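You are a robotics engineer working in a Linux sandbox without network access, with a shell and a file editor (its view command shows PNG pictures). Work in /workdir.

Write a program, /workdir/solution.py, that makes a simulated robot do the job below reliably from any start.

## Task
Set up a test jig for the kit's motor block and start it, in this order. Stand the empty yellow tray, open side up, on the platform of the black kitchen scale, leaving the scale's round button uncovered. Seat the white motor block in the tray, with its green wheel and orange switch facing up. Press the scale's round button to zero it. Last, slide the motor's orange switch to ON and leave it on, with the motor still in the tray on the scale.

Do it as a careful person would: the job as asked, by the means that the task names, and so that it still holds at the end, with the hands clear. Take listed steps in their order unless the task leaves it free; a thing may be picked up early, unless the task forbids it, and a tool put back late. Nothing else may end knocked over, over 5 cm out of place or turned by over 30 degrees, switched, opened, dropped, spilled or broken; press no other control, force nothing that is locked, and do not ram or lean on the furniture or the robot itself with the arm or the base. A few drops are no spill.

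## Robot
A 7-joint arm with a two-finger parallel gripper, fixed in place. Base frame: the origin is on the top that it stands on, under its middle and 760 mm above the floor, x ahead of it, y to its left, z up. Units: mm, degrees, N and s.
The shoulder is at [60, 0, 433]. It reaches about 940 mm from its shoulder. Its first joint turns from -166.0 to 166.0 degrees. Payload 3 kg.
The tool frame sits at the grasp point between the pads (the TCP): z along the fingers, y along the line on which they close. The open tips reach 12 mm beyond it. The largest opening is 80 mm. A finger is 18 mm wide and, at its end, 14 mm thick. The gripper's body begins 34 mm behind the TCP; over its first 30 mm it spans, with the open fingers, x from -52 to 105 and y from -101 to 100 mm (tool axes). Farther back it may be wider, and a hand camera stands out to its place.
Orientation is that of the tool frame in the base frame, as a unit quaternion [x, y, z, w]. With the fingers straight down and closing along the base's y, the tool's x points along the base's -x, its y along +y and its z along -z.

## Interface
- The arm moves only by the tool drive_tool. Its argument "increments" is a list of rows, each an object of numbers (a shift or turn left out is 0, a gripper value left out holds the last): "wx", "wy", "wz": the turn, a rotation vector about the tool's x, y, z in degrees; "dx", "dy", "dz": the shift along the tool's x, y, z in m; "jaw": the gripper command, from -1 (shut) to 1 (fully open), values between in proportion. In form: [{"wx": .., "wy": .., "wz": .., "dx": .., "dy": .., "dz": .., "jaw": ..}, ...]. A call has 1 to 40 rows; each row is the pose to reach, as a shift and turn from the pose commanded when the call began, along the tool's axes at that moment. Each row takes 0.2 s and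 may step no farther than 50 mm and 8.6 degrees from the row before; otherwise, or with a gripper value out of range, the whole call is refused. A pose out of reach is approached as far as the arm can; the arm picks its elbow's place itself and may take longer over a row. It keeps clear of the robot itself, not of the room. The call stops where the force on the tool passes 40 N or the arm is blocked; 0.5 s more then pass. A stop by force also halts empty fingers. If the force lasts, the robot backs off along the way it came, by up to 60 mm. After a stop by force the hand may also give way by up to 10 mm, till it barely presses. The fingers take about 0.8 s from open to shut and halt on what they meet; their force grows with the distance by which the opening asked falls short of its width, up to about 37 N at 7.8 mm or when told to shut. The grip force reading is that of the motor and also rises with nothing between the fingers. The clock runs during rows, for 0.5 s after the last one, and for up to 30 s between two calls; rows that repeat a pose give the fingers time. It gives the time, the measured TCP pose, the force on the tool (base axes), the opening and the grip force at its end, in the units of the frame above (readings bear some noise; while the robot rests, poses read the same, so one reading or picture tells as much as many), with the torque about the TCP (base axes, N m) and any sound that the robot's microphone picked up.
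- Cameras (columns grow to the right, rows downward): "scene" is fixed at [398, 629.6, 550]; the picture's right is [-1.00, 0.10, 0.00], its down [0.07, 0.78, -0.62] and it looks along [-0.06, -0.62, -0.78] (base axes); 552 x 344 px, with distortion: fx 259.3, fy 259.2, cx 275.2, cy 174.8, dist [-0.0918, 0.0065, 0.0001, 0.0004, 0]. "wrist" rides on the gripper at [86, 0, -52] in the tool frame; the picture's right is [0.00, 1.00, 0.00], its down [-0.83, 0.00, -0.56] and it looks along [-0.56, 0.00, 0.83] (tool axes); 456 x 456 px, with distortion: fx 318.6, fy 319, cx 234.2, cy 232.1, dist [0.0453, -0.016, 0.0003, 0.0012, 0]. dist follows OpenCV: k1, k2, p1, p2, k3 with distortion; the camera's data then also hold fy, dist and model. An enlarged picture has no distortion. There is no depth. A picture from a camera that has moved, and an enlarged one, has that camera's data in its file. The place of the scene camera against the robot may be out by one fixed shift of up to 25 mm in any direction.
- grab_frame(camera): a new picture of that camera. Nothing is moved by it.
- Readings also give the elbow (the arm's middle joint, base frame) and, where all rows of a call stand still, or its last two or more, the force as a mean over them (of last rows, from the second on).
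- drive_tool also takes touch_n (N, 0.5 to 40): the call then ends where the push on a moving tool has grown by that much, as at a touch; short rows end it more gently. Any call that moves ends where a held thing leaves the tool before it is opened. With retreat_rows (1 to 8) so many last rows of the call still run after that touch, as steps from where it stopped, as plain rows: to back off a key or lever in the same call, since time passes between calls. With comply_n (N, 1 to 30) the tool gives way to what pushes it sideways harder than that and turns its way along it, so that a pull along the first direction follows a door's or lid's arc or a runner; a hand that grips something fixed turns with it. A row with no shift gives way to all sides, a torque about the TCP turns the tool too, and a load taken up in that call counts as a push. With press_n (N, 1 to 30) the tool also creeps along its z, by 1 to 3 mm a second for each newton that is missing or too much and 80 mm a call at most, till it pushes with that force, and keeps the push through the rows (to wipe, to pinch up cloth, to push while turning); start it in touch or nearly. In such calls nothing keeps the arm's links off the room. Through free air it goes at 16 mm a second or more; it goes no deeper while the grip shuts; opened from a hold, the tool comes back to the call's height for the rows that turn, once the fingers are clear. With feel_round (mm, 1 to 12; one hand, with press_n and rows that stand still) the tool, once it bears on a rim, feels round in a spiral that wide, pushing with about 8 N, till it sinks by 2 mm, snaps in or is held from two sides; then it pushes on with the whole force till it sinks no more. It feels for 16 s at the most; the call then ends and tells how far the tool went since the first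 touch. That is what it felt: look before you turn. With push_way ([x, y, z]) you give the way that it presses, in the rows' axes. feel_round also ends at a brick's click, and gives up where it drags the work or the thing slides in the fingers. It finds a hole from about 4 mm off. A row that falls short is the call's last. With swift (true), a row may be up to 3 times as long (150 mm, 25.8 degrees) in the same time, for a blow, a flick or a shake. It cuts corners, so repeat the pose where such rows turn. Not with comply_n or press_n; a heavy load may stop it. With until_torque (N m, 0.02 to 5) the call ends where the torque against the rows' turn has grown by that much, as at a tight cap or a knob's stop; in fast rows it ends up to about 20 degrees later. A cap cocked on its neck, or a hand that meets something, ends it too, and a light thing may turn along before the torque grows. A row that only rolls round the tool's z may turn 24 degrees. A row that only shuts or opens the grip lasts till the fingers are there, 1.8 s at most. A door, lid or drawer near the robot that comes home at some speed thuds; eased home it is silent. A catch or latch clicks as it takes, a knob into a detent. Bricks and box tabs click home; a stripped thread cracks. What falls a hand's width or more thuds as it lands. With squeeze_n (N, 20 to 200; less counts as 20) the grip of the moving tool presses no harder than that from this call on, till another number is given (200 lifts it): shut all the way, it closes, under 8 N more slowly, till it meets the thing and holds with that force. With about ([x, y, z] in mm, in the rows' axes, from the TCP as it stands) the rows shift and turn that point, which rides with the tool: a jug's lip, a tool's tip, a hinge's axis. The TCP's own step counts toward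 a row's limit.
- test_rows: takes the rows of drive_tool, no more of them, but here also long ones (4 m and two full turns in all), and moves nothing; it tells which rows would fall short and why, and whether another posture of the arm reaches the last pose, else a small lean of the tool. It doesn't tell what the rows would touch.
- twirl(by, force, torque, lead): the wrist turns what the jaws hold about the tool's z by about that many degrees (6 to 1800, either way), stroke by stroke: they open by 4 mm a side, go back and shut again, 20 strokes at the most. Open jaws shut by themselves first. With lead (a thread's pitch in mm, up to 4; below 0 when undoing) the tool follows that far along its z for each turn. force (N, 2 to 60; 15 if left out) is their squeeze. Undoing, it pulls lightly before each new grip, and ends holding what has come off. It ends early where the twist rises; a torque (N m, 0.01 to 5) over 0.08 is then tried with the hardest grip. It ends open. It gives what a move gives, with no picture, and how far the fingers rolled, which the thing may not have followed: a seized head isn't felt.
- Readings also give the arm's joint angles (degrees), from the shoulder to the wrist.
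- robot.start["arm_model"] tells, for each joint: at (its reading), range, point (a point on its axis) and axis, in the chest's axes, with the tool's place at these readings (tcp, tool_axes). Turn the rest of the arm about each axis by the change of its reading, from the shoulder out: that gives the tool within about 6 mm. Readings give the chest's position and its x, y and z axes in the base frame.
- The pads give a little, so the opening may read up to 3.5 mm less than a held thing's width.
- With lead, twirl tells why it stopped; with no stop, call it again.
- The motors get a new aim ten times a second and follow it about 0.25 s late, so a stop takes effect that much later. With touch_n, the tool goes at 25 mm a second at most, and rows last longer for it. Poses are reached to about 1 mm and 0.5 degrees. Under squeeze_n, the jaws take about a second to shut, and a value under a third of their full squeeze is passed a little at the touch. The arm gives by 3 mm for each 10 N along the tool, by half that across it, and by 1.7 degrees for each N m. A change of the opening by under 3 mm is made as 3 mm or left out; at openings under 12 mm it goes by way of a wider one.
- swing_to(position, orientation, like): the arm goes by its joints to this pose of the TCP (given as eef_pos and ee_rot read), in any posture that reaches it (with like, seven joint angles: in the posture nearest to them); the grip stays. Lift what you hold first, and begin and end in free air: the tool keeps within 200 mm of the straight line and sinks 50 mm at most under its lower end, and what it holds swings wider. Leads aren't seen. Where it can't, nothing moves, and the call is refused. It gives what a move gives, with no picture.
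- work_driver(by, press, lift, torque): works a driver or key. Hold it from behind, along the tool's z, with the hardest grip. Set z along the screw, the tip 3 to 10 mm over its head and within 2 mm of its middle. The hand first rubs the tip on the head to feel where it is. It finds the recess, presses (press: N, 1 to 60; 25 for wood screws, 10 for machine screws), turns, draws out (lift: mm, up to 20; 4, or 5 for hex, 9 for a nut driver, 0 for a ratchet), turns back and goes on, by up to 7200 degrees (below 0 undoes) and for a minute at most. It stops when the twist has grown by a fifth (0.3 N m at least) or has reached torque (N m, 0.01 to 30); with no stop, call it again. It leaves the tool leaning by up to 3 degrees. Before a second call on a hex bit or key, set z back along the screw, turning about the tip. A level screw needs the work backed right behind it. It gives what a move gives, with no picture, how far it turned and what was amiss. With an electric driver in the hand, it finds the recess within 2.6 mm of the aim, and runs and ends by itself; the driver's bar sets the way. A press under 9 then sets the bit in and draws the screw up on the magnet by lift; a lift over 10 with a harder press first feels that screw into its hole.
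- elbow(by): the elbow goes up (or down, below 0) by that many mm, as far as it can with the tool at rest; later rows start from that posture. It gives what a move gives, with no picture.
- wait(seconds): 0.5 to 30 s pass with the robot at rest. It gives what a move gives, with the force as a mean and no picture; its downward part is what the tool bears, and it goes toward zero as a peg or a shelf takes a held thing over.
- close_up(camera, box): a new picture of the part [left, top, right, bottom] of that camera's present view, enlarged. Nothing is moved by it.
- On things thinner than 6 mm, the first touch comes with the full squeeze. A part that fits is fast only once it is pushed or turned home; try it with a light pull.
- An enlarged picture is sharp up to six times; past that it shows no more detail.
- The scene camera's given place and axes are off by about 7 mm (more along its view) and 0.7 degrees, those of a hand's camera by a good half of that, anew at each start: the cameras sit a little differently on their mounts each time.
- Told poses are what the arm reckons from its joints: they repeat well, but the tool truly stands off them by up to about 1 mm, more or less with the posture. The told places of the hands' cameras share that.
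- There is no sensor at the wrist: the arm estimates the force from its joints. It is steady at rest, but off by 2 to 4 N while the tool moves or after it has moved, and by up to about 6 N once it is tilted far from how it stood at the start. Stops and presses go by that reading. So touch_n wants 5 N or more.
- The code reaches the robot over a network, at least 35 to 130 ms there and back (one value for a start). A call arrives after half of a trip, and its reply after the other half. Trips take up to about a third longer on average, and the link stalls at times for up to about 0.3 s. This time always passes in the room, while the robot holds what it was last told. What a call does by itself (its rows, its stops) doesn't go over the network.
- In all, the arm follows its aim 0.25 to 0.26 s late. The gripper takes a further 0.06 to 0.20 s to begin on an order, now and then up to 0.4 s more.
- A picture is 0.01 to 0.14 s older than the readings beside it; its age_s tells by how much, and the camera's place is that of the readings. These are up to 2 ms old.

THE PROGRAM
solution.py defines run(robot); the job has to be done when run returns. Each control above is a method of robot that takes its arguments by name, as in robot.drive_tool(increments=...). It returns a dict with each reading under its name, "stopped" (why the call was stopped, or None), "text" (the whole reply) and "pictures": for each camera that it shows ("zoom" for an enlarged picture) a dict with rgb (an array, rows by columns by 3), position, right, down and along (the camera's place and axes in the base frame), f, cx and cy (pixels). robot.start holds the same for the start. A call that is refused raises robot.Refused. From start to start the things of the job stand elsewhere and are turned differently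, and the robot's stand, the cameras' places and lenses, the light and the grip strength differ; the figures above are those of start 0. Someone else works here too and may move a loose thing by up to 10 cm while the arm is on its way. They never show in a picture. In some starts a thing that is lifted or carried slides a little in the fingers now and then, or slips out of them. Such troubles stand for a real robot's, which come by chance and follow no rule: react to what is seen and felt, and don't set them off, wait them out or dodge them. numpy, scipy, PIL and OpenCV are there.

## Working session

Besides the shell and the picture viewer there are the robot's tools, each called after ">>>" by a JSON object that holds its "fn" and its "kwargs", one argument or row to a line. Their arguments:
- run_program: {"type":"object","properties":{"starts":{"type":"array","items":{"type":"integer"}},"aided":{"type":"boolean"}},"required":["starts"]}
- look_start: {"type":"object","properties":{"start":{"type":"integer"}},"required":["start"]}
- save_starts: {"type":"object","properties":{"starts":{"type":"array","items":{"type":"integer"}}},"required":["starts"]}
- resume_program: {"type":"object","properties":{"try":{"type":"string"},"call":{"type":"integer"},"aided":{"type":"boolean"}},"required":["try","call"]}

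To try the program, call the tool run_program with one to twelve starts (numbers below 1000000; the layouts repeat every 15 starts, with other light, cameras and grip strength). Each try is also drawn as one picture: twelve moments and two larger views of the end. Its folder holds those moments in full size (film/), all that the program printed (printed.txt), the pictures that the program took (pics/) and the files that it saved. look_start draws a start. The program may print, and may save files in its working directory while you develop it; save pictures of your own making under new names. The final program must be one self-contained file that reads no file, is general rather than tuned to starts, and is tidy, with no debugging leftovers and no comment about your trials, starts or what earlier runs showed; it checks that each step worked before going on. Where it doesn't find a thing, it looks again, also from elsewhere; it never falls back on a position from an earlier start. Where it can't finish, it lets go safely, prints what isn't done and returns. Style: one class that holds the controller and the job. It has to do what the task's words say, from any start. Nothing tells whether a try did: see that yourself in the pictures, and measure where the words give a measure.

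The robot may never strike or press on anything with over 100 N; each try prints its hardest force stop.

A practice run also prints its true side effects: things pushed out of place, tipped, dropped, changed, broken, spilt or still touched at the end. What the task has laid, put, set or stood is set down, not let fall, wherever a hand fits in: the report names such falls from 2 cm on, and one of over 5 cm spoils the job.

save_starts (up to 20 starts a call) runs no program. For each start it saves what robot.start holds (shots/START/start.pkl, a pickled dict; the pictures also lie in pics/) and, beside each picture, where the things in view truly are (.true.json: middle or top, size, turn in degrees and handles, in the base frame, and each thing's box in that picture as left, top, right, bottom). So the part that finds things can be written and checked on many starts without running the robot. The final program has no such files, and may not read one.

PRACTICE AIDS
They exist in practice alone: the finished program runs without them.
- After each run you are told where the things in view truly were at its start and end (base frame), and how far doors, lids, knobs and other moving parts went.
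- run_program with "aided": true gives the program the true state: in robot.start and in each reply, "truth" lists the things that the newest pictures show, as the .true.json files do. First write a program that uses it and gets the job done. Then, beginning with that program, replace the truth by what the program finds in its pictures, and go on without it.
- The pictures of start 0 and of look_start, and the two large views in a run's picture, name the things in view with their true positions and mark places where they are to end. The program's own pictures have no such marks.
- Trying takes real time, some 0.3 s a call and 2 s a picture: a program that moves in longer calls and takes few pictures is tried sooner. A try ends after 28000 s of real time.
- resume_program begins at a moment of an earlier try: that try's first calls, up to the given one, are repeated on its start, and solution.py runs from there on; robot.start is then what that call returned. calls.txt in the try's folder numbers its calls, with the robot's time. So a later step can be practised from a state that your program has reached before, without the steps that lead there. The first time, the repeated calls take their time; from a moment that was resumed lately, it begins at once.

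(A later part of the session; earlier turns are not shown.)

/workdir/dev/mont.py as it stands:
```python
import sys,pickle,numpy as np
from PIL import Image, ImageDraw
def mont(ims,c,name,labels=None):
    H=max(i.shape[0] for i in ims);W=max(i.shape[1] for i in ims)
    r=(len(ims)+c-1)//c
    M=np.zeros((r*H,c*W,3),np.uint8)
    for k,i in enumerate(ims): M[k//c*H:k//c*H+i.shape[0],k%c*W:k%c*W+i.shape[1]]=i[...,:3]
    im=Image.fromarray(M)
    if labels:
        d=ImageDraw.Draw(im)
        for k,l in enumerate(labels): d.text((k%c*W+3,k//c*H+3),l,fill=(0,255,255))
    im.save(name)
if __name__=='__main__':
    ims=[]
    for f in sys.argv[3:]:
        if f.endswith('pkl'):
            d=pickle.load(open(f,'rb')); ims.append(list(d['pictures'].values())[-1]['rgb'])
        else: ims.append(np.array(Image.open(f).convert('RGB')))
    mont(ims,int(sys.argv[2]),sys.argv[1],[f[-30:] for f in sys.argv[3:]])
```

```bash
cd /workdir/runs; grep -E "MOVED|OUT OF|left the tool" 006_*/printed.txt | sed -E 's/ang.*\] stopped/ stopped/' | cut -c1-200; for s in 20 26; do echo == $s; grep -E "^   [HT] .*tray|^jaw" 006_start$s/printed.txt | cut -c1-120 | head -16; done; echo; grep -h -E "H spares" 006_*/printed.txt | awk '{for(i=1;i<=NF;i++) if($i=="tilt") printf "%s ",$(i+1)}'; echo; for s in 18 25; do grep -E "^go" 006_start$s/printed.txt | sed -E 's/->.* q / q /' | cut -c1-90 | head -9; done
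```

```text
006_start15/printed.txt:MOVED motor at 45 [638. 587.  16.] {'name': 'kit motor', 'centre': [631.0, 516.0, 16.0], 'size': [80.0, 63.0, 32.0], 'yaw': -71.0, 'tilt': 0, 'foot_top_z': [0.0, 32.0]}
006_start20/printed.txt:MOVED tray at 55 [479. 423.   0.] {'name': 'spares tray', 'centre': [530.0, 414.0, 14.0], 'size': [170.0, 120.0, 28.0], 'yaw': -90.0, 'tilt': 0, 'foot_top_z': [0.0, 28.0]}
006_start21/printed.txt:MOVED tray at 55 [557. 383.   0.] {'name': 'spares tray', 'centre': [503.0, 392.0, 14.0], 'size': [170.0, 120.0, 28.0], 'yaw': -130.0, 'tilt': 0, 'foot_top_z': [0.0, 28.0]}
006_start23/printed.txt:go [546.  546.8  87. ] -> [546.5, 547.0, 86.3]  stopped in row 7: the held thing left the tool; the commanded pose is now the measured one []
006_start27/printed.txt:MOVED tray at 55 [495. 424.   0.] {'name': 'spares tray', 'centre': [554.0, 442.0, 14.0], 'size': [170.0, 120.0, 28.0], 'yaw': -44.0, 'tilt': 0, 'foot_top_z': [0.0, 28.0]}
006_start28/printed.txt:MOVED tray at 55 [530. 460.   0.] {'name': 'spares tray', 'centre': [463.0, 513.0, 14.0], 'size': [170.0, 120.0, 28.0], 'yaw': -45.0, 'tilt': 0, 'foot_top_z': [0.0, 28.0]}
== 20
   T {'name': 'spares tray', 'centre': [479.0, 423.0, 14.0], 'yaw': -90.0, 'tilt': 0, 'foot_top_z': [0.0, 28.0]}
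   T {'name': 'spares tray', 'centre': [530.0, 414.0, 14.0], 'yaw': -90.0, 'tilt': 0, 'foot_top_z': [0.0, 28.0]}
   T {'name': 'spares tray', 'centre': [530.0, 414.0, 14.0], 'yaw': -90.0, 'tilt': 0, 'foot_top_z': [0.0, 28.0]}
   T {'name': 'spares tray', 'centre': [530.0, 414.0, 14.0], 'yaw': -90.0, 'tilt': 0, 'foot_top_z': [0.0, 28.0]}
   T {'name': 'spares tray', 'centre': [530.0, 414.0, 14.0], 'yaw': -90.0, 'tilt': 0, 'foot_top_z': [0.0, 28.0]}
jaw 0 0.0 17.0 [-2.4, -0.2, -1.1] None
   H spares tray [-2.4 56.2 52. ] tilt 0 yaw 0 [0.0, 28.0] t 23.7
   H spares tray [-2.3 56.  50.9] tilt 0 yaw 0 [0.0, 28.0] t 24.5
   H spares tray [-2.3 56.  50.9] tilt 0 yaw 0 [0.0, 28.0] t 24.5
   H spares tray [-267.6   13.2   46.9] tilt 0 yaw 45 [0.0, 28.0] t 28.0
   H spares tray [-267.6   13.2   46.9] tilt 0 yaw 45 [0.0, 28.0] t 28.0
   H spares tray [-267.4   13.5   23.5] tilt 0 yaw 45 [0.0, 28.0] t 30.3
jaw 30 30.0 0.0 [1.9, -1.1, 0.0] None
   T {'name': 'spares tray', 'centre': [530.0, 414.0, 14.0], 'yaw': -90.0, 'tilt': 0, 'foot_top_z': [0.0, 28.0]}
jaw 0 47.9 20.7 [-0.1, -1.6, 3.3] None
jaw 80 79.9 0.7 [-0.8, -1.7, 2.1] None
== 26
   T {'name': 'spares tray', 'centre': [485.0, 409.0, 14.0], 'yaw': -31.0, 'tilt': 0, 'foot_top_z': [0.0, 28.0]}
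   T {'name': 'spares tray', 'centre': [485.0, 409.0, 14.0], 'yaw': -31.0, 'tilt': 0, 'foot_top_z': [0.0, 28.0]}
   T {'name': 'spares tray', 'centre': [485.0, 409.0, 14.0], 'yaw': -31.0, 'tilt': 0, 'foot_top_z': [0.0, 28.0]}
jaw 0 0.0 32.4 [0.8, 1.2, 0.6] None
   H spares tray [  4.5  47.  103.2] tilt 0 yaw 6 [0.0, 28.0] t 21.6
   H spares tray [ 3.2 46.4 94.3] tilt 0 yaw 5 [0.0, 28.0] t 22.6
   H spares tray [ 3.2 46.4 94.3] tilt 0 yaw 5 [0.0, 28.0] t 22.6
   H spares tray [-231.    41.1   46.8] tilt 0 yaw 104 [0.0, 28.0] t 26.6
   H spares tray [-231.    41.1   46.8] tilt 0 yaw 104 [0.0, 28.0] t 26.6
   H spares tray [-232.1   41.    21.7] tilt 0 yaw 104 [0.0, 28.0] t 28.9
jaw 30 29.9 0.0 [-0.6, 1.0, -1.5] None
   T {'name': 'spares tray', 'centre': [485.0, 409.0, 14.0], 'yaw': -31.0, 'tilt': 0, 'foot_top_z': [0.0, 28.0]}
jaw 0 47.8 42.2 [-0.4, -0.2, -1.6] None
jaw 80 79.8 0.1 [-0.2, 2.1, -0.4] None
jaw 0 47.8 41.6 [-4.2, 0.8, 0.6] None
jaw 60 59.8 0.1 [-1.9, -0.1, 1.6] None

0 0 0 0 0 0 0 0 0 0 0 0 0 0 0 0 0 0 0 0 0 0 0 0 0 1 1 0 0 0 0 0 0 0 0 0 0 1 1 0 1 0 0 0 0 1 1 0 0 1 1 0 0 0 0 0 0 0 0 0 0 0 0 0 0 0 0 0 0 0 0 0 
go [247.  191.5 234.6]  q [3.8, -32.7, 56.4, 173.7, 45.3, 40.7, -30.0] None []
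go [339.3 241.3 224.6]  q [-29.3, -16.6, 80.0, 161.2, -9.3, 24.0, -77.2] None []
go [342.3 281.4 224.6]  q [-60.8, -6.2, 97.3, 164.7, -43.3, -8.3, -134.3] None []
go [388.3 362.6 212.1]  q [-72.3, -31.3, 121.0, 130.3, 36.6, 49.4, -25.1] None []
go [487.2 429.6 130. ]  q [-100.9, -45.3, 146.3, 110.4, 41.1, 37.2, -89.4] None []
go [487.2 429.6  55. ]  q [-99.9, -57.3, 146.0, 104.6, 53.3, 35.7, -95.6] None []
go [487.2 429.6  22. ]  q [-99.6, -63.0, 146.0, 101.4, 59.5, 35.5, -98.2] None []
go [487.2 429.6  60. ]  q [-97.0, -58.5, 142.6, 104.6, 56.8, 38.3, -97.2] None []
go [350.3 215.7  60. ]  q [-86.9, -43.7, 142.1, 144.6, 93.2, 25.2, -74.9] None []
go [310.5 -28.  234.6]  q [-58.3, -53.4, 73.6, 173.7, 65.6, 59.2, -42.5] None []
go [406.5 -70.1 224.6]  q [-80.2, -40.1, 92.5, 161.7, 44.1, 30.7, -114.0] None []
go [439.9 -47.9 224.6]  q [-80.3, -4.0, 80.1, 169.6, 15.7, -8.2, -179.1] None []
go [550.4  18.5 212.1]  q [-108.5, -45.4, 109.9, 128.1, 52.0, 59.6, -35.1] None []
go [666.4  49.5 130. ]  q [-135.7, -48.8, 139.8, 109.4, 48.5, 40.4, -145.8] None []
go [666.4  49.5  55. ]  q [-135.2, -61.4, 139.7, 103.2, 61.0, 40.6, -151.1] None []
go [666.4  49.5  22. ]  q [-134.9, -67.0, 139.8, 100.1, 66.1, 40.2, -153.3] None []
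go [666.4  49.5  60. ]  q [-132.8, -62.5, 136.8, 103.5, 64.2, 42.6, -152.5] None []
go [400. -95.  60.]  q [-127.9, -50.1, 133.6, 146.1, 98.0, 34.1, -81.8] None []
```

```bash
cd /workdir; cat > dev/ds.py <<'EOF'
import pickle,glob,os,numpy as np,cv2
from scipy.spatial.transform import Rotation as Rot
from PIL import Image
import sys; sys.path.insert(0,'/workdir/dev')
from mont import mont
def load(f):
    d=pickle.load(open(f,'rb')); c=list(d['pictures'].values())[-1]
    return c,d
def project(c,P):
    Q=(np.asarray(P,float).reshape(-1,3)-c['position'])@np.stack([c['right'],c['down'],c['along']]).T
    K=np.array([[c['f'],0,c['cx']],[0,c.get('fy',c['f']),c['cy']],[0,0,1]])
    return cv2.projectPoints(Q,np.zeros(3),np.zeros(3),K,np.array(c.get('dist',np.zeros(5)),float))[0].reshape(np.shape(P)[:-1]+(2,))
def rect(c,cen,yaw,z,hx,hy,res):
    xs,ys=np.meshgrid(np.arange(-hx,hx+1e-6,res),np.arange(hy,-hy-1e-6,-res))
    a=np.radians(yaw)
    P=np.stack([cen[0]+xs*np.cos(a)-ys*np.sin(a),cen[1]+xs*np.sin(a)+ys*np.cos(a),np.full_like(xs,z)],-1)
    uv=project(c,P).astype(np.float32)
    return cv2.remap(c['rgb'],uv[...,0],uv[...,1],cv2.INTER_CUBIC)
def grid(im,step,col=(255,0,255)):
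    h,w=im.shape[:2]; im=im.copy()
    for k in range(-30,31):
        x=int(round((w-1)/2+k*step)); y=int(round((h-1)/2+k*step))
        if 0<=x<w: im[::4,x]=col
        if 0<=y<h: im[y,::4]=col
    return im
EOF
cat > /tmp/t.py <<'EOF'
exec(open('/workdir/dev/ds.py').read())
c,d=load('/workdir/runs/003_start1/scale220z.pkl'); T=d['alltruth']
a=grid(rect(c,T['kitchen scale']['centre'],-135,18,100,125,0.3),10/0.3)
ims=[a]
c,d=load('/workdir/runs/005_start4/f1.pkl'); T=d['alltruth']
b=grid(rect(c,T['kit motor']['centre'],T['kit motor']['yaw'],32,50,40,0.1),100)
ims.append(b)
mont(ims,2,'/tmp/a.png')
EOF
python3 /tmp/t.py
```

```text
(no output)
```

View /tmp/a.png

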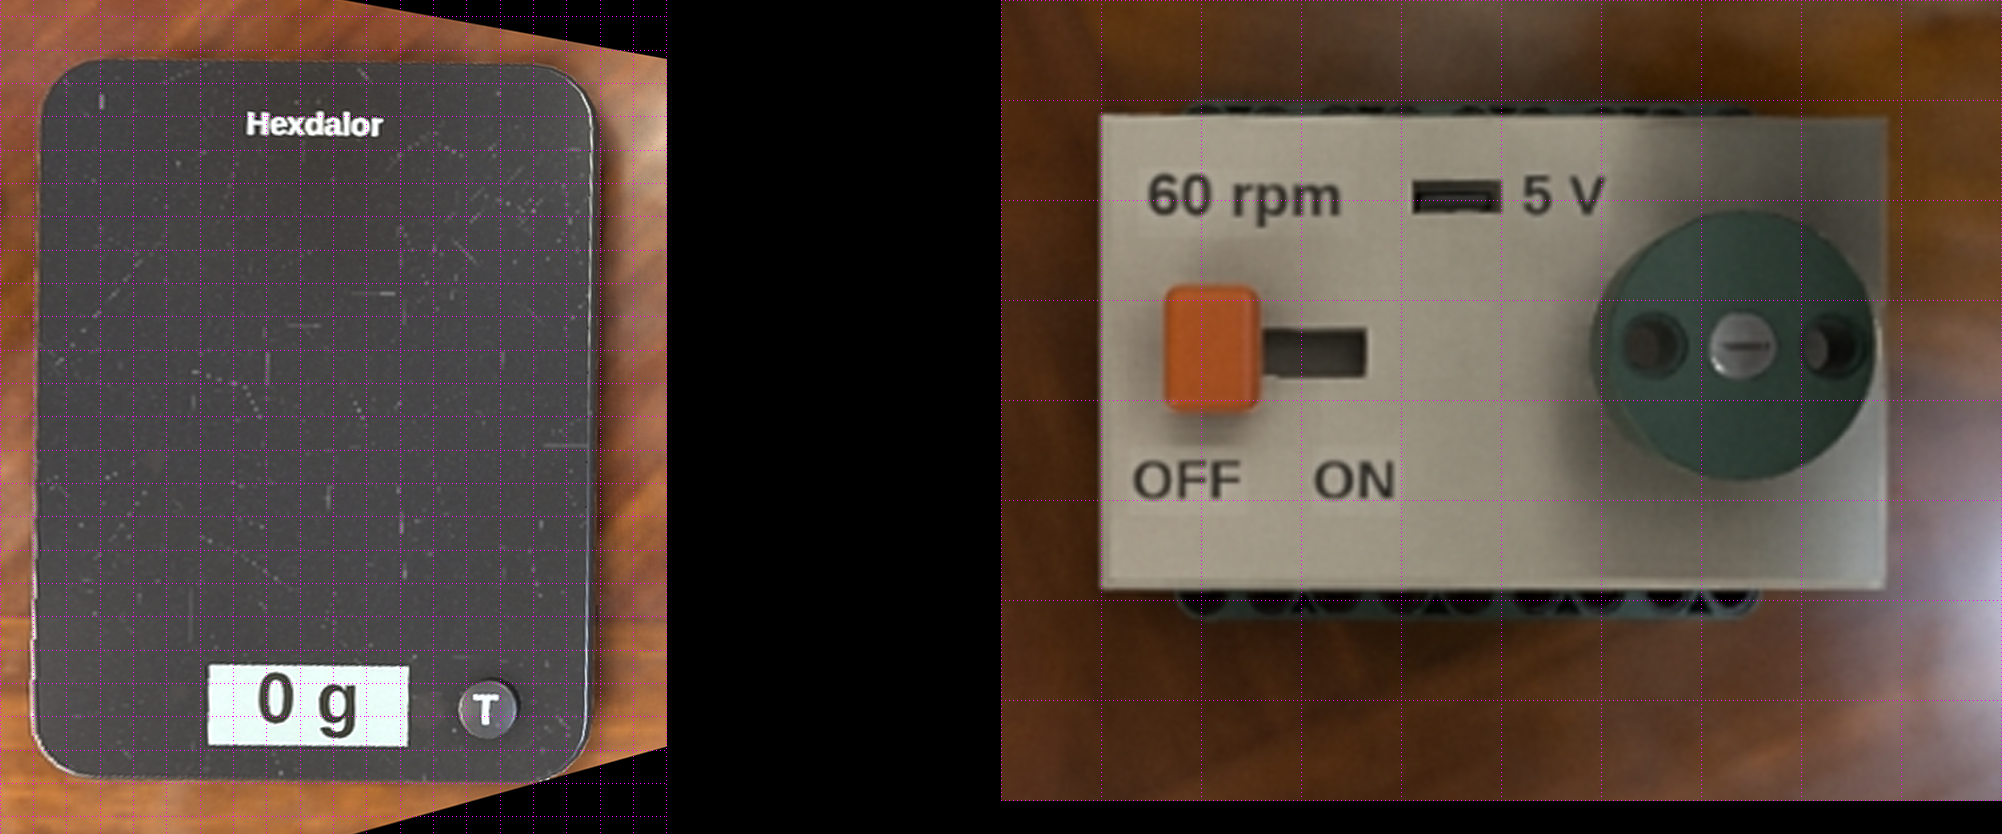

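```bash
cd /workdir; ls; ls dev runs; cat dev/base.py; cat dev/ds.py; cat dev/mont.py
```

```text
dev
pics
runs
shots
solution.py
start0
dev:
base.py
ds.py
ex1.py
ex2.py
ex3.py
ex4.py
mont.py

runs:
002_start4
003_start1
004_start1
005_start0
005_start14
005_start3
005_start4
006_start15
006_start17
006_start18
006_start20
006_start21
006_start22
006_start23
006_start24
006_start25
006_start26
006_start27
006_start28
import pickle, time
import numpy as np
from scipy.spatial.transform import Rotation as Rot

def unit(v):
    v=np.asarray(v,float); return v/np.linalg.norm(v)
def down(yaw):
    """tool x points along yaw"""
    c,s=np.cos(np.radians(yaw)),np.sin(np.radians(yaw))
    x=np.array([c,s,0]); z=np.array([0,0,-1.]); return np.column_stack([x,np.cross(z,x),z])
class B:
    def __init__(s,robot):
        s.r=robot; s.last=robot.start; s.n=0; s.truth={}; s.upd(robot.start); s.log=[]
    def upd(s,o):
        if 'eef_pos' in o: s.last=o
        for t in o.get('truth',[]) if isinstance(o.get('truth',[]),list) else o['truth']['things']:
            s.truth[t['name']+('_top' if 'top' in t else '')]=t
        return o
    @property
    def p(s): return np.array(s.last['eef_pos'],float)
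    @property
    def R(s): return Rot.from_quat(s.last['ee_rot']).as_matrix()
    def rows(s,p,R,step=40,turn=7.5,jaw=None):
        d=s.R.T@(np.asarray(p,float)-s.p); w=Rot.from_matrix(s.R.T@R).as_rotvec(degrees=True)
        n=max(1,int(np.ceil(max(np.linalg.norm(d)/step,np.linalg.norm(w)/turn))))
        rows=[]
        for k in range(1,n+1):
            f=k/n
            r=dict(zip(('dx','dy','dz','wx','wy','wz'),map(float,list(d*f/1000)+list(w*f))))
            if jaw is not None: r['jaw']=jaw
            rows.append(r)
        return rows
    def move(s,p,R=None,step=40,turn=7.5,jaw=None,hold=0,**kw):
        if R is None: R=s.R
        rows=s.rows(p,R,step,turn,jaw); rows+= [rows[-1]]*hold
        o=s.upd(s.r.drive_tool(increments=rows[:40],**kw))
        print('move',np.round(p,1),'->',o['eef_pos'],'F',o['force'],'M',o['moment'],'w',o['grip_width'],o['finger_force'],'q',o['joint angles'],o['stopped'],list(o.get('pictures',{})))
        return o
    def swing(s,p,R,like=None):
        kw={} if like is None else dict(like=list(map(float,like)))
        o=s.upd(s.r.swing_to(position=list(map(float,p)),orientation=list(map(float,Rot.from_matrix(R).as_quat())),**kw))
        print('swing',np.round(p,1),'->',o['eef_pos'],'q',o['joint angles'],o['stopped'])
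        return o
    def jaw(s,w,**kw):
        o=s.upd(s.r.drive_tool(increments=[dict(jaw=w/40-1)]*2,**kw))
        print('jaw',w,o['grip_width'],o['finger_force'],o['force'],o['stopped'])
        return o
    def snap(s,name,cam='wrist'):
        o=s.upd(s.r.grab_frame(camera=cam)); s.save(name,o); return o['pictures'][cam]
    def zoom(s,name,box,cam='wrist'):
        o=s.upd(s.r.close_up(camera=cam,box=[int(b) for b in box])); s.save(name,o); return o['pictures']['zoom']
    def save(s,name,o):
        o=dict(o); o['pose']=(s.p,s.R); o['alltruth']=dict(s.truth)
        pickle.dump(o,open(f'{name}.pkl','wb'))
def proj(c,P):
    d=np.asarray(P,float)-c['position']
    return np.array([c['cx']+c['f']*(d@c['right'])/(d@c['along']),c['cy']+c['f']*(d@c['down'])/(d@c['along'])])
def hv(a): return np.array([np.cos(np.radians(a)),np.sin(np.radians(a)),0.])
def azi(p): return np.degrees(np.arctan2(p[1],p[0]-60))
def wrap(a,lo=-180): return (a-lo)%360+lo
UP=np.array([0,0,1.])
def split(p,R):
    z=R[:,2]; ax=np.cross(-UP,z); s=np.linalg.norm(ax)
    t=ax/s*np.degrees(np.arctan2(s,-z[2])) if s>1e-9 else np.zeros(3)
    R0=Rot.from_rotvec(-t,degrees=True).as_matrix()@R
    yaw=np.degrees(np.arctan2(R0[1,0],R0[0,0]))
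    return t,azi(p)+180+wrap(yaw-azi(p)-180,-135)
def go(s,p,R,step=40,turn=7.5,jaw=None,hold=0,**kw):
    p=np.asarray(p,float); p0,R0=s.p,s.R
    t0,y0=split(p0,R0); t1,y1=split(p,R)
    n=max(1,int(np.ceil(max(np.linalg.norm(p-p0)/step,np.hypot(np.linalg.norm(t1-t0),y1-y0)/turn))))
    path=[]
    for k in range(1,n+1):
        f=k/n
        path.append((p0+(p-p0)*f,Rot.from_rotvec(t0+(t1-t0)*f,degrees=True).as_matrix()@down(y0+(y1-y0)*f)))
    path+=[path[-1]]*hold
    for i in range(0,len(path),40):
        rows=[]
        for pp,RR in path[i:i+40]:
            r=dict(zip(('dx','dy','dz','wx','wy','wz'),map(float,list(s.R.T@(pp-s.p)/1000)+list(Rot.from_matrix(s.R.T@RR).as_rotvec(degrees=True)))))
            if jaw is not None: r['jaw']=jaw/40-1
            rows.append(r)
        o=s.upd(s.r.drive_tool(increments=rows,**kw))
        print('go',np.round(p,1),'->',o['eef_pos'],'ang %.1f'%np.degrees(Rot.from_matrix(s.R.T@R).magnitude()),'F',o['force'],'M',o['moment'],'w',o['grip_width'],o['finger_force'],'q',o['joint angles'],o['stopped'],[k+':'+str(o[k]) for k in o if 'sound' in k or 'hear' in k])
        if o['stopped']: break
    return o
B.go=go
def tell(s,*names):
    for n in names: print('   T',{k:v for k,v in s.truth[n].items() if k in('name','centre','yaw','tilt','now','foot_top_z')})
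B.tell=tell
def psi(p,yaw): return wrap(yaw-azi(p)-180,-135)
def wrist_span(p,z,sh=np.array([60,0,433.])):
    d=np.asarray(p,float)-sh; h=d@z
    return np.hypot(np.linalg.norm(d-h*z)-88,h-207)
def far_grip(c,yaw,limit=710):
    az=azi(c); al=wrap(2*(yaw-az))/2; sg=1 if al>=0 else -1
    best=None
    for de in range(0,41,5):
      for ph in (0,4,8,12,16):
        for th in range(0,43,3):
          for s in (0,10,20,27):
            if de>abs(al): continue
            head=az+al-sg*de
            R=down(head)
            R=Rot.from_rotvec(hv(head)*(-sg*ph),degrees=True).as_matrix()@Rot.from_rotvec(-hv(head+90)*th,degrees=True).as_matrix()@R
            p=np.array([c[0],c[1],25.])-hv(az+al)*s
            if de>10 and s>20: continue
            if wrist_span(p,R[:,2])<=limit:
                cost=(th/30)**2+(de/15)**2+(ph/7)**2+(s/20)**2
                if best is None or cost<best[0]: best=(cost,th,de,ph,s,p,R)
    return best
import pickle,glob,os,numpy as np,cv2
from scipy.spatial.transform import Rotation as Rot
from PIL import Image
import sys; sys.path.insert(0,'/workdir/dev')
from mont import mont
def load(f):
    d=pickle.load(open(f,'rb')); c=list(d['pictures'].values())[-1]
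    return c,d
def project(c,P):
    Q=(np.asarray(P,float).reshape(-1,3)-c['position'])@np.stack([c['right'],c['down'],c['along']]).T
    K=np.array([[c['f'],0,c['cx']],[0,c.get('fy',c['f']),c['cy']],[0,0,1]])
    return cv2.projectPoints(Q,np.zeros(3),np.zeros(3),K,np.array(c.get('dist',np.zeros(5)),float))[0].reshape(np.shape(P)[:-1]+(2,))
def rect(c,cen,yaw,z,hx,hy,res):
    xs,ys=np.meshgrid(np.arange(-hx,hx+1e-6,res),np.arange(hy,-hy-1e-6,-res))
    a=np.radians(yaw)
    P=np.stack([cen[0]+xs*np.cos(a)-ys*np.sin(a),cen[1]+xs*np.sin(a)+ys*np.cos(a),np.full_like(xs,z)],-1)
    uv=project(c,P).astype(np.float32)
    return cv2.remap(c['rgb'],uv[...,0],uv[...,1],cv2.INTER_CUBIC)
def grid(im,step,col=(255,0,255)):
    h,w=im.shape[:2]; im=im.copy()
    for k in range(-30,31):
        x=int(round((w-1)/2+k*step)); y=int(round((h-1)/2+k*step))
        if 0<=x<w: im[::4,x]=col
        if 0<=y<h: im[y,::4]=col
    return im
import sys,pickle,numpy as np
from PIL import Image, ImageDraw
def mont(ims,c,name,labels=None):
    H=max(i.shape[0] for i in ims);W=max(i.shape[1] for i in ims)
    r=(len(ims)+c-1)//c
    M=np.zeros((r*H,c*W,3),np.uint8)
    for k,i in enumerate(ims): M[k//c*H:k//c*H+i.shape[0],k%c*W:k%c*W+i.shape[1]]=i[...,:3]
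    im=Image.fromarray(M)
    if labels:
        d=ImageDraw.Draw(im)
        for k,l in enumerate(labels): d.text((k%c*W+3,k//c*H+3),l,fill=(0,255,255))
    im.save(name)
if __name__=='__main__':
    ims=[]
    for f in sys.argv[3:]:
        if f.endswith('pkl'):
            d=pickle.load(open(f,'rb')); ims.append(list(d['pictures'].values())[-1]['rgb'])
        else: ims.append(np.array(Image.open(f).convert('RGB')))
    mont(ims,int(sys.argv[2]),sys.argv[1],[f[-30:] for f in sys.argv[3:]])
```

```bash
cd /workdir; cat dev/ex4.py; ls runs/006_start15 runs/006_start15/* | head -120
```

```text
def inhand(b,name):
    t=b.truth[name]; c=np.array(t['centre'])
    print('   H',name,(b.R.T@(c-b.p)).round(1),'tilt',t['tilt'],'yaw',round(wrap(t['yaw']-split(b.p,b.R)[1])),t['foot_top_z'],'t',b.last['t'])
def view(b,c,ps,h,name,lean=20,jaw=None):
    a=azi(c); yaw=a+180+ps
    R=Rot.from_rotvec(-hv(yaw+90)*lean,degrees=True).as_matrix()@down(yaw)
    al=R@np.array([-0.66,0,0.75])*0+R@np.array([-0.62,0,0.785])
    p=np.array(c)-al*h-R@np.array([86,0,-52.])
    b.go(p,R,jaw=jaw); return b.snap(name)
def run(robot):
    b=B(robot); T=b.truth
    goal=np.array(T['kitchen scale pan_top']['top']) if 'kitchen scale pan_top' in T else np.array([345,291,18.])
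    for k,(ps,h) in enumerate(((0,330),(90,300),(170,300))):
        view(b,goal+hv(azi(goal))*10,ps,h,f'sc{k}',lean=5 if k==0 else 20)
    sc=T['kitchen scale pan_top']; goal=np.array(sc['top']); sy=sc['yaw']
    view(b,T['spares tray']['centre'],0,300,'tr0',lean=10)
    for att in range(3):
        tr=T['spares tray']; c=np.array(tr['centre']); c[2]=0
        opts=[]
        for side in (1,-1):
            for flip in (0,180):
                for end in (0,180):
                    g=c+side*57*hv(tr['yaw']+90); g2=goal+side*57*hv(sy+end+90)
                    y1=tr['yaw']+flip; y2=sy+end+flip
                    opts.append((max(abs(psi(g,y1)-30),abs(psi(g2,y2)-30))+max(0,np.hypot(g[0]-60,g[1])-700),side,g,g2,y1,y2))
        _,side,g,g2,y1,y2=min(opts,key=lambda o:o[0])
        moved=False
        for h in (130,55,22):
            b.go(g+UP*h,down(y1),jaw=40,**({} if h>50 else dict(step=10,touch_n=8)))
            b.snap(f't{att}_{h}'); b.tell('spares tray')
            if np.linalg.norm(np.array(T['spares tray']['centre'])[:2]-c[:2])>4: moved=True; print('MOVED tray at',h,c,T['spares tray']); b.go(b.p*[1,1,0]+UP*130,b.R); break
        if not moved: break
    b.jaw(0); inhand(b,'spares tray')
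    b.go(g+UP*60,down(y1),step=10); inhand(b,'spares tray')
    b.snap('t2'); inhand(b,'spares tray')
    b.go(g2+UP*42,down(y2),step=25,turn=6); inhand(b,'spares tray')
    b.snap('t3'); inhand(b,'spares tray')
    b.go(g2+UP*19,down(y2),step=3,touch_n=6)
    b.snap('t4'); inhand(b,'spares tray')
    b.jaw(30)
    b.go(b.p+UP*100,b.R,step=20)
    view(b,goal+hv(azi(goal))*10,0,300,'t5',lean=5,jaw=80); b.tell('spares tray')
    for rnd in range(4):
        mo=T['kit motor']; c=np.array(mo['centre']); a=azi(c)
        b.go(hv(a)*min(np.hypot(c[0]-60,c[1])-100,680)+[60,0,190],down(a+180),jaw=80); b.snap(f'm{rnd}_0'); b.tell('kit motor')
        mo=T['kit motor']; c=np.array(mo['centre']); a=azi(c)
        best=far_grip(c,mo['yaw'],712)
        if best is None: print('OUT OF REACH',c); return
        print(best[:5])
        p,R=best[5:]; z=R[:,2]
        far=best[0]>0
        if not far:
            opts=[]
            for flip in (0,180):
                for end in (0,180):
                    y1=mo['yaw']+flip; y2=sy+end+flip
                    opts.append((max(abs(psi(c,y1)-30),abs(psi(goal,y2)-30)),y1,y2))
            _,y1,y2=min(opts); R=down(y1)
        moved=False
        for h in (110,45,0):
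            b.go(p-z*h-hv(a)*h*0.1,R,jaw=80,**({} if h>0 else dict(step=8,touch_n=8)))
            b.snap(f'm{rnd}_{h}h'); b.tell('kit motor')
            if np.linalg.norm(np.array(T['kit motor']['centre'])[:2]-c[:2])>4: moved=True; print('MOVED motor at',h,c,T['kit motor']); b.go(p-z*110,R); break
        if moved: continue
        b.jaw(0); b.snap(f'm{rnd}_g'); inhand(b,'kit motor')
        if far:
            b.go(p+UP*15-hv(a)*10,R,step=5)
            q=p-hv(a)*(np.hypot(c[0]-60,c[1])-735)
            b.go(q+UP*15,R,step=15); b.snap(f'm{rnd}_f'); inhand(b,'kit motor')
            b.go(q-UP*4,R,step=3,touch_n=6)
            b.jaw(80); b.go(q-z*80,R,step=15)
            continue
        b.go(p+UP*62-hv(a)*15,R,step=10); b.snap('m2'); inhand(b,'kit motor')
        b.go(goal+UP*67,down(y2),step=25,turn=6); b.snap('m3'); inhand(b,'kit motor')
        b.go(goal+UP*23,down(y2),step=4,touch_n=6); b.snap('m4'); inhand(b,'kit motor')
        b.jaw(60)
        b.go(b.p+UP*100,b.R,step=20)
        break
    view(b,goal+hv(azi(goal))*10,0,280,'m5',lean=5,jaw=80); b.tell('spares tray','kit motor')
    view(b,goal+hv(azi(goal))*10,90,230,'m6',lean=20,jaw=80)
runs/006_start15/calls.txt
runs/006_start15/film.png
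runs/006_start15/m0_0.pkl
runs/006_start15/m0_110h.pkl
runs/006_start15/m0_45h.pkl
runs/006_start15/m1_0.pkl
runs/006_start15/m1_0h.pkl
runs/006_start15/m1_110h.pkl
runs/006_start15/m1_45h.pkl
runs/006_start15/m1_g.pkl
runs/006_start15/m2.pkl
runs/006_start15/m3.pkl
runs/006_start15/m4.pkl
runs/006_start15/m5.pkl
runs/006_start15/m6.pkl
runs/006_start15/printed.txt
runs/006_start15/sc0.pkl
runs/006_start15/sc1.pkl
runs/006_start15/sc2.pkl
runs/006_start15/solution.py
runs/006_start15/t0_130.pkl
runs/006_start15/t0_22.pkl
runs/006_start15/t0_55.pkl
runs/006_start15/t2.pkl
runs/006_start15/t3.pkl
runs/006_start15/t4.pkl
runs/006_start15/t5.pkl
runs/006_start15/tr0.pkl

runs/006_start15:
calls.txt
film
film.png
m0_0.pkl
m0_110h.pkl
m0_45h.pkl
m1_0.pkl
m1_0h.pkl
m1_110h.pkl
m1_45h.pkl
m1_g.pkl
m2.pkl
m3.pkl
m4.pkl
m5.pkl
m6.pkl
pics
printed.txt
sc0.pkl
sc1.pkl
sc2.pkl
solution.py
t0_130.pkl
t0_22.pkl
t0_55.pkl
t2.pkl
t3.pkl
t4.pkl
t5.pkl
tr0.pkl

runs/006_start15/film:
00_0s.png
01_6s.png
02_14s.png
03_20s.png
04_26s.png
05_31s.png
06_39s.png
07_45s.png
08_51s.png
09_59s.png
10_64s.png
11_69s.png

runs/006_start15/pics:
000_scene.json
000_scene.png
000_wrist.json
000_wrist.png
002_wrist.json
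002_wrist.png
005_wrist.json
005_wrist.png
007_wrist.json
007_wrist.png
010_wrist.json
010_wrist.png
012_wrist.json
012_wrist.png
014_wrist.json
014_wrist.png
016_wrist.json
016_wrist.png
020_wrist.json
020_wrist.png
022_wrist.json
022_wrist.png
025_wrist.json
025_wrist.png
030_wrist.json
030_wrist.png
032_wrist.json
032_wrist.png
035_wrist.json
035_wrist.png
037_wrist.json
037_wrist.png
041_wrist.json
041_wrist.png
043_wrist.json
043_wrist.png
045_wrist.json
045_wrist.png
048_wrist.json
048_wrist.png
050_wrist.json
050_wrist.png
052_wrist.json
052_wrist.png
```

```bash
cd /workdir; r=runs/006_start15; python3 dev/mont.py /tmp/a.png 4 $r/sc0.pkl $r/sc1.pkl $r/sc2.pkl $r/tr0.pkl $r/t0_130.pkl $r/t0_55.pkl $r/t0_22.pkl $r/t3.pkl $r/t5.pkl $r/m0_0.pkl $r/m1_110h.pkl $r/m1_45h.pkl $r/m1_0h.pkl $r/m3.pkl $r/m5.pkl $r/m6.pkl; python3 -c "
import pickle
d=pickle.load(open('shots/0/start.pkl','rb'))
print(d.keys()); print(d['arm_model']); print({k:{a:b for a,b in v.items() if a!='rgb'} for k,v in d['pictures'].items()})
"; cat shots/0/pics/000_wrist.true.json | head -80
```

```text
dict_keys(['stopped', 'text', 't', 'eef_pos', 'ee_rot', 'force', 'moment', 'grip_width', 'finger_force', 'joint angles', 'elbow', 'chest position', 'chest axes', 'pictures', 'arm_model'])
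{'at': [77.35, 2.54, 0.21, 143.19, -0.04, 34.2, 77.53], 'range': [[-164.0, 164.0], [-99.0, 99.0], [-164.0, 164.0], [6.0, 174.0], [-164.0, 164.0], [-33.0, 179.0], [-209.0, 119.0]], 'point': [[60.0, 0.0, 0.0], [60.0, 0.0, 0.0], [63.1, 13.7, 315.7], [80.8, 94.2, 312.1], [142.0, 371.9, 41.2], [142.0, 371.9, 41.2], [160.9, 458.0, -65.7]], 'axis': [[0.0, 0.0, 1.0], [-0.9757, 0.2189, 0.0], [0.0097, 0.0433, 0.999], [-0.9766, 0.2153, 0.0002], [0.1211, 0.5499, -0.8264], [-0.9767, 0.2147, -0.0003], [0.0005, 0.0012, -1.0]], 'slides': [False, False, False, False, False, False, False], 'tcp': [161.0, 458.1, -165.7], 'tool_axes': [[-1.0, -0.0013, -0.0005], [-0.0013, 1.0, 0.0012], [0.0005, 0.0012, -1.0]]}
{'scene': {'position': array([398. , 629.6, 550. ]), 'right': array([-0.9955,  0.0951,  0.    ]), 'down': array([ 0.0746,  0.7813, -0.6197]), 'along': array([-0.0589, -0.6168, -0.7849]), 'f': 259.3, 'cx': 275.2, 'cy': 174.8, 'fy': 259.2, 'dist': array([-0.0918,  0.0065,  0.0001,  0.0004,  0.    ]), 'model': 'radial', 'age_s': 0.072}, 'wrist': {'position': array([ 75.3, 457.9, 317.4]), 'right': array([-8.0e-04,  1.0e+00,  2.4e-03]), 'down': array([ 8.261e-01, -7.000e-04,  5.634e-01]), 'along': array([ 0.5634,  0.0024, -0.8261]), 'f': 318.6, 'cx': 234.2, 'cy': 232.1, 'fy': 319.0, 'dist': array([ 0.0453, -0.016 ,  0.0003,  0.0012,  0.    ]), 'model': 'radial', 'age_s': 0.088}}
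{"time_s": 0.0, "things": [{"name": "spares tray", "centre": [463.0, 409.0, 14.0], "size": [170.0, 120.0, 28.0], "yaw": 56.0, "tilt": 0, "foot_top_z": [0.0, 28.0], "box": [130, 281, 268, 376]}, {"name": "kitchen scale pan", "top": [310.0, 256.0, 18.0], "size": [146.0, 140.0], "yaw": -135.0}, {"name": "kit motor", "centre": [638.0, 587.0, 16.0], "size": [80.0, 63.0, 32.0], "yaw": -58.0, "tilt": 0, "foot_top_z": [0.0, 32.0], "box": [279, 372, 334, 414]}, {"name": "spares tray", "top": [463.0, 409.0, 4.0], "size": [154.0, 104.0], "yaw": 56.0}, {"name": "kitchen scale tare button", "centre": [197.0, 291.0, 19.0], "handles": [[197.0, 291.0, 21.0]], "moves": "slides", "axis": [0.0, 0.0, -1.0], "now": -0.0, "shut_open": [0.0, 2.0], "box": [54, 154, 74, 172]}, {"name": "motor switch", "centre": [623.0, 611.0, 36.0], "moves": "slides", "axis": [0.52, -0.85, 0.0], "now": 0.0, "shut_open": [0.0, 12.0], "box": [319, 399, 327, 407]}, {"name": "kitchen scale", "centre": [297.0, 269.0, 9.0], "size": [170.0, 220.0, 18.0], "yaw": -135.0, "tilt": 0, "foot_top_z": [0.0, 18.0], "box": [-1, 131, 182, 318]}]}
```

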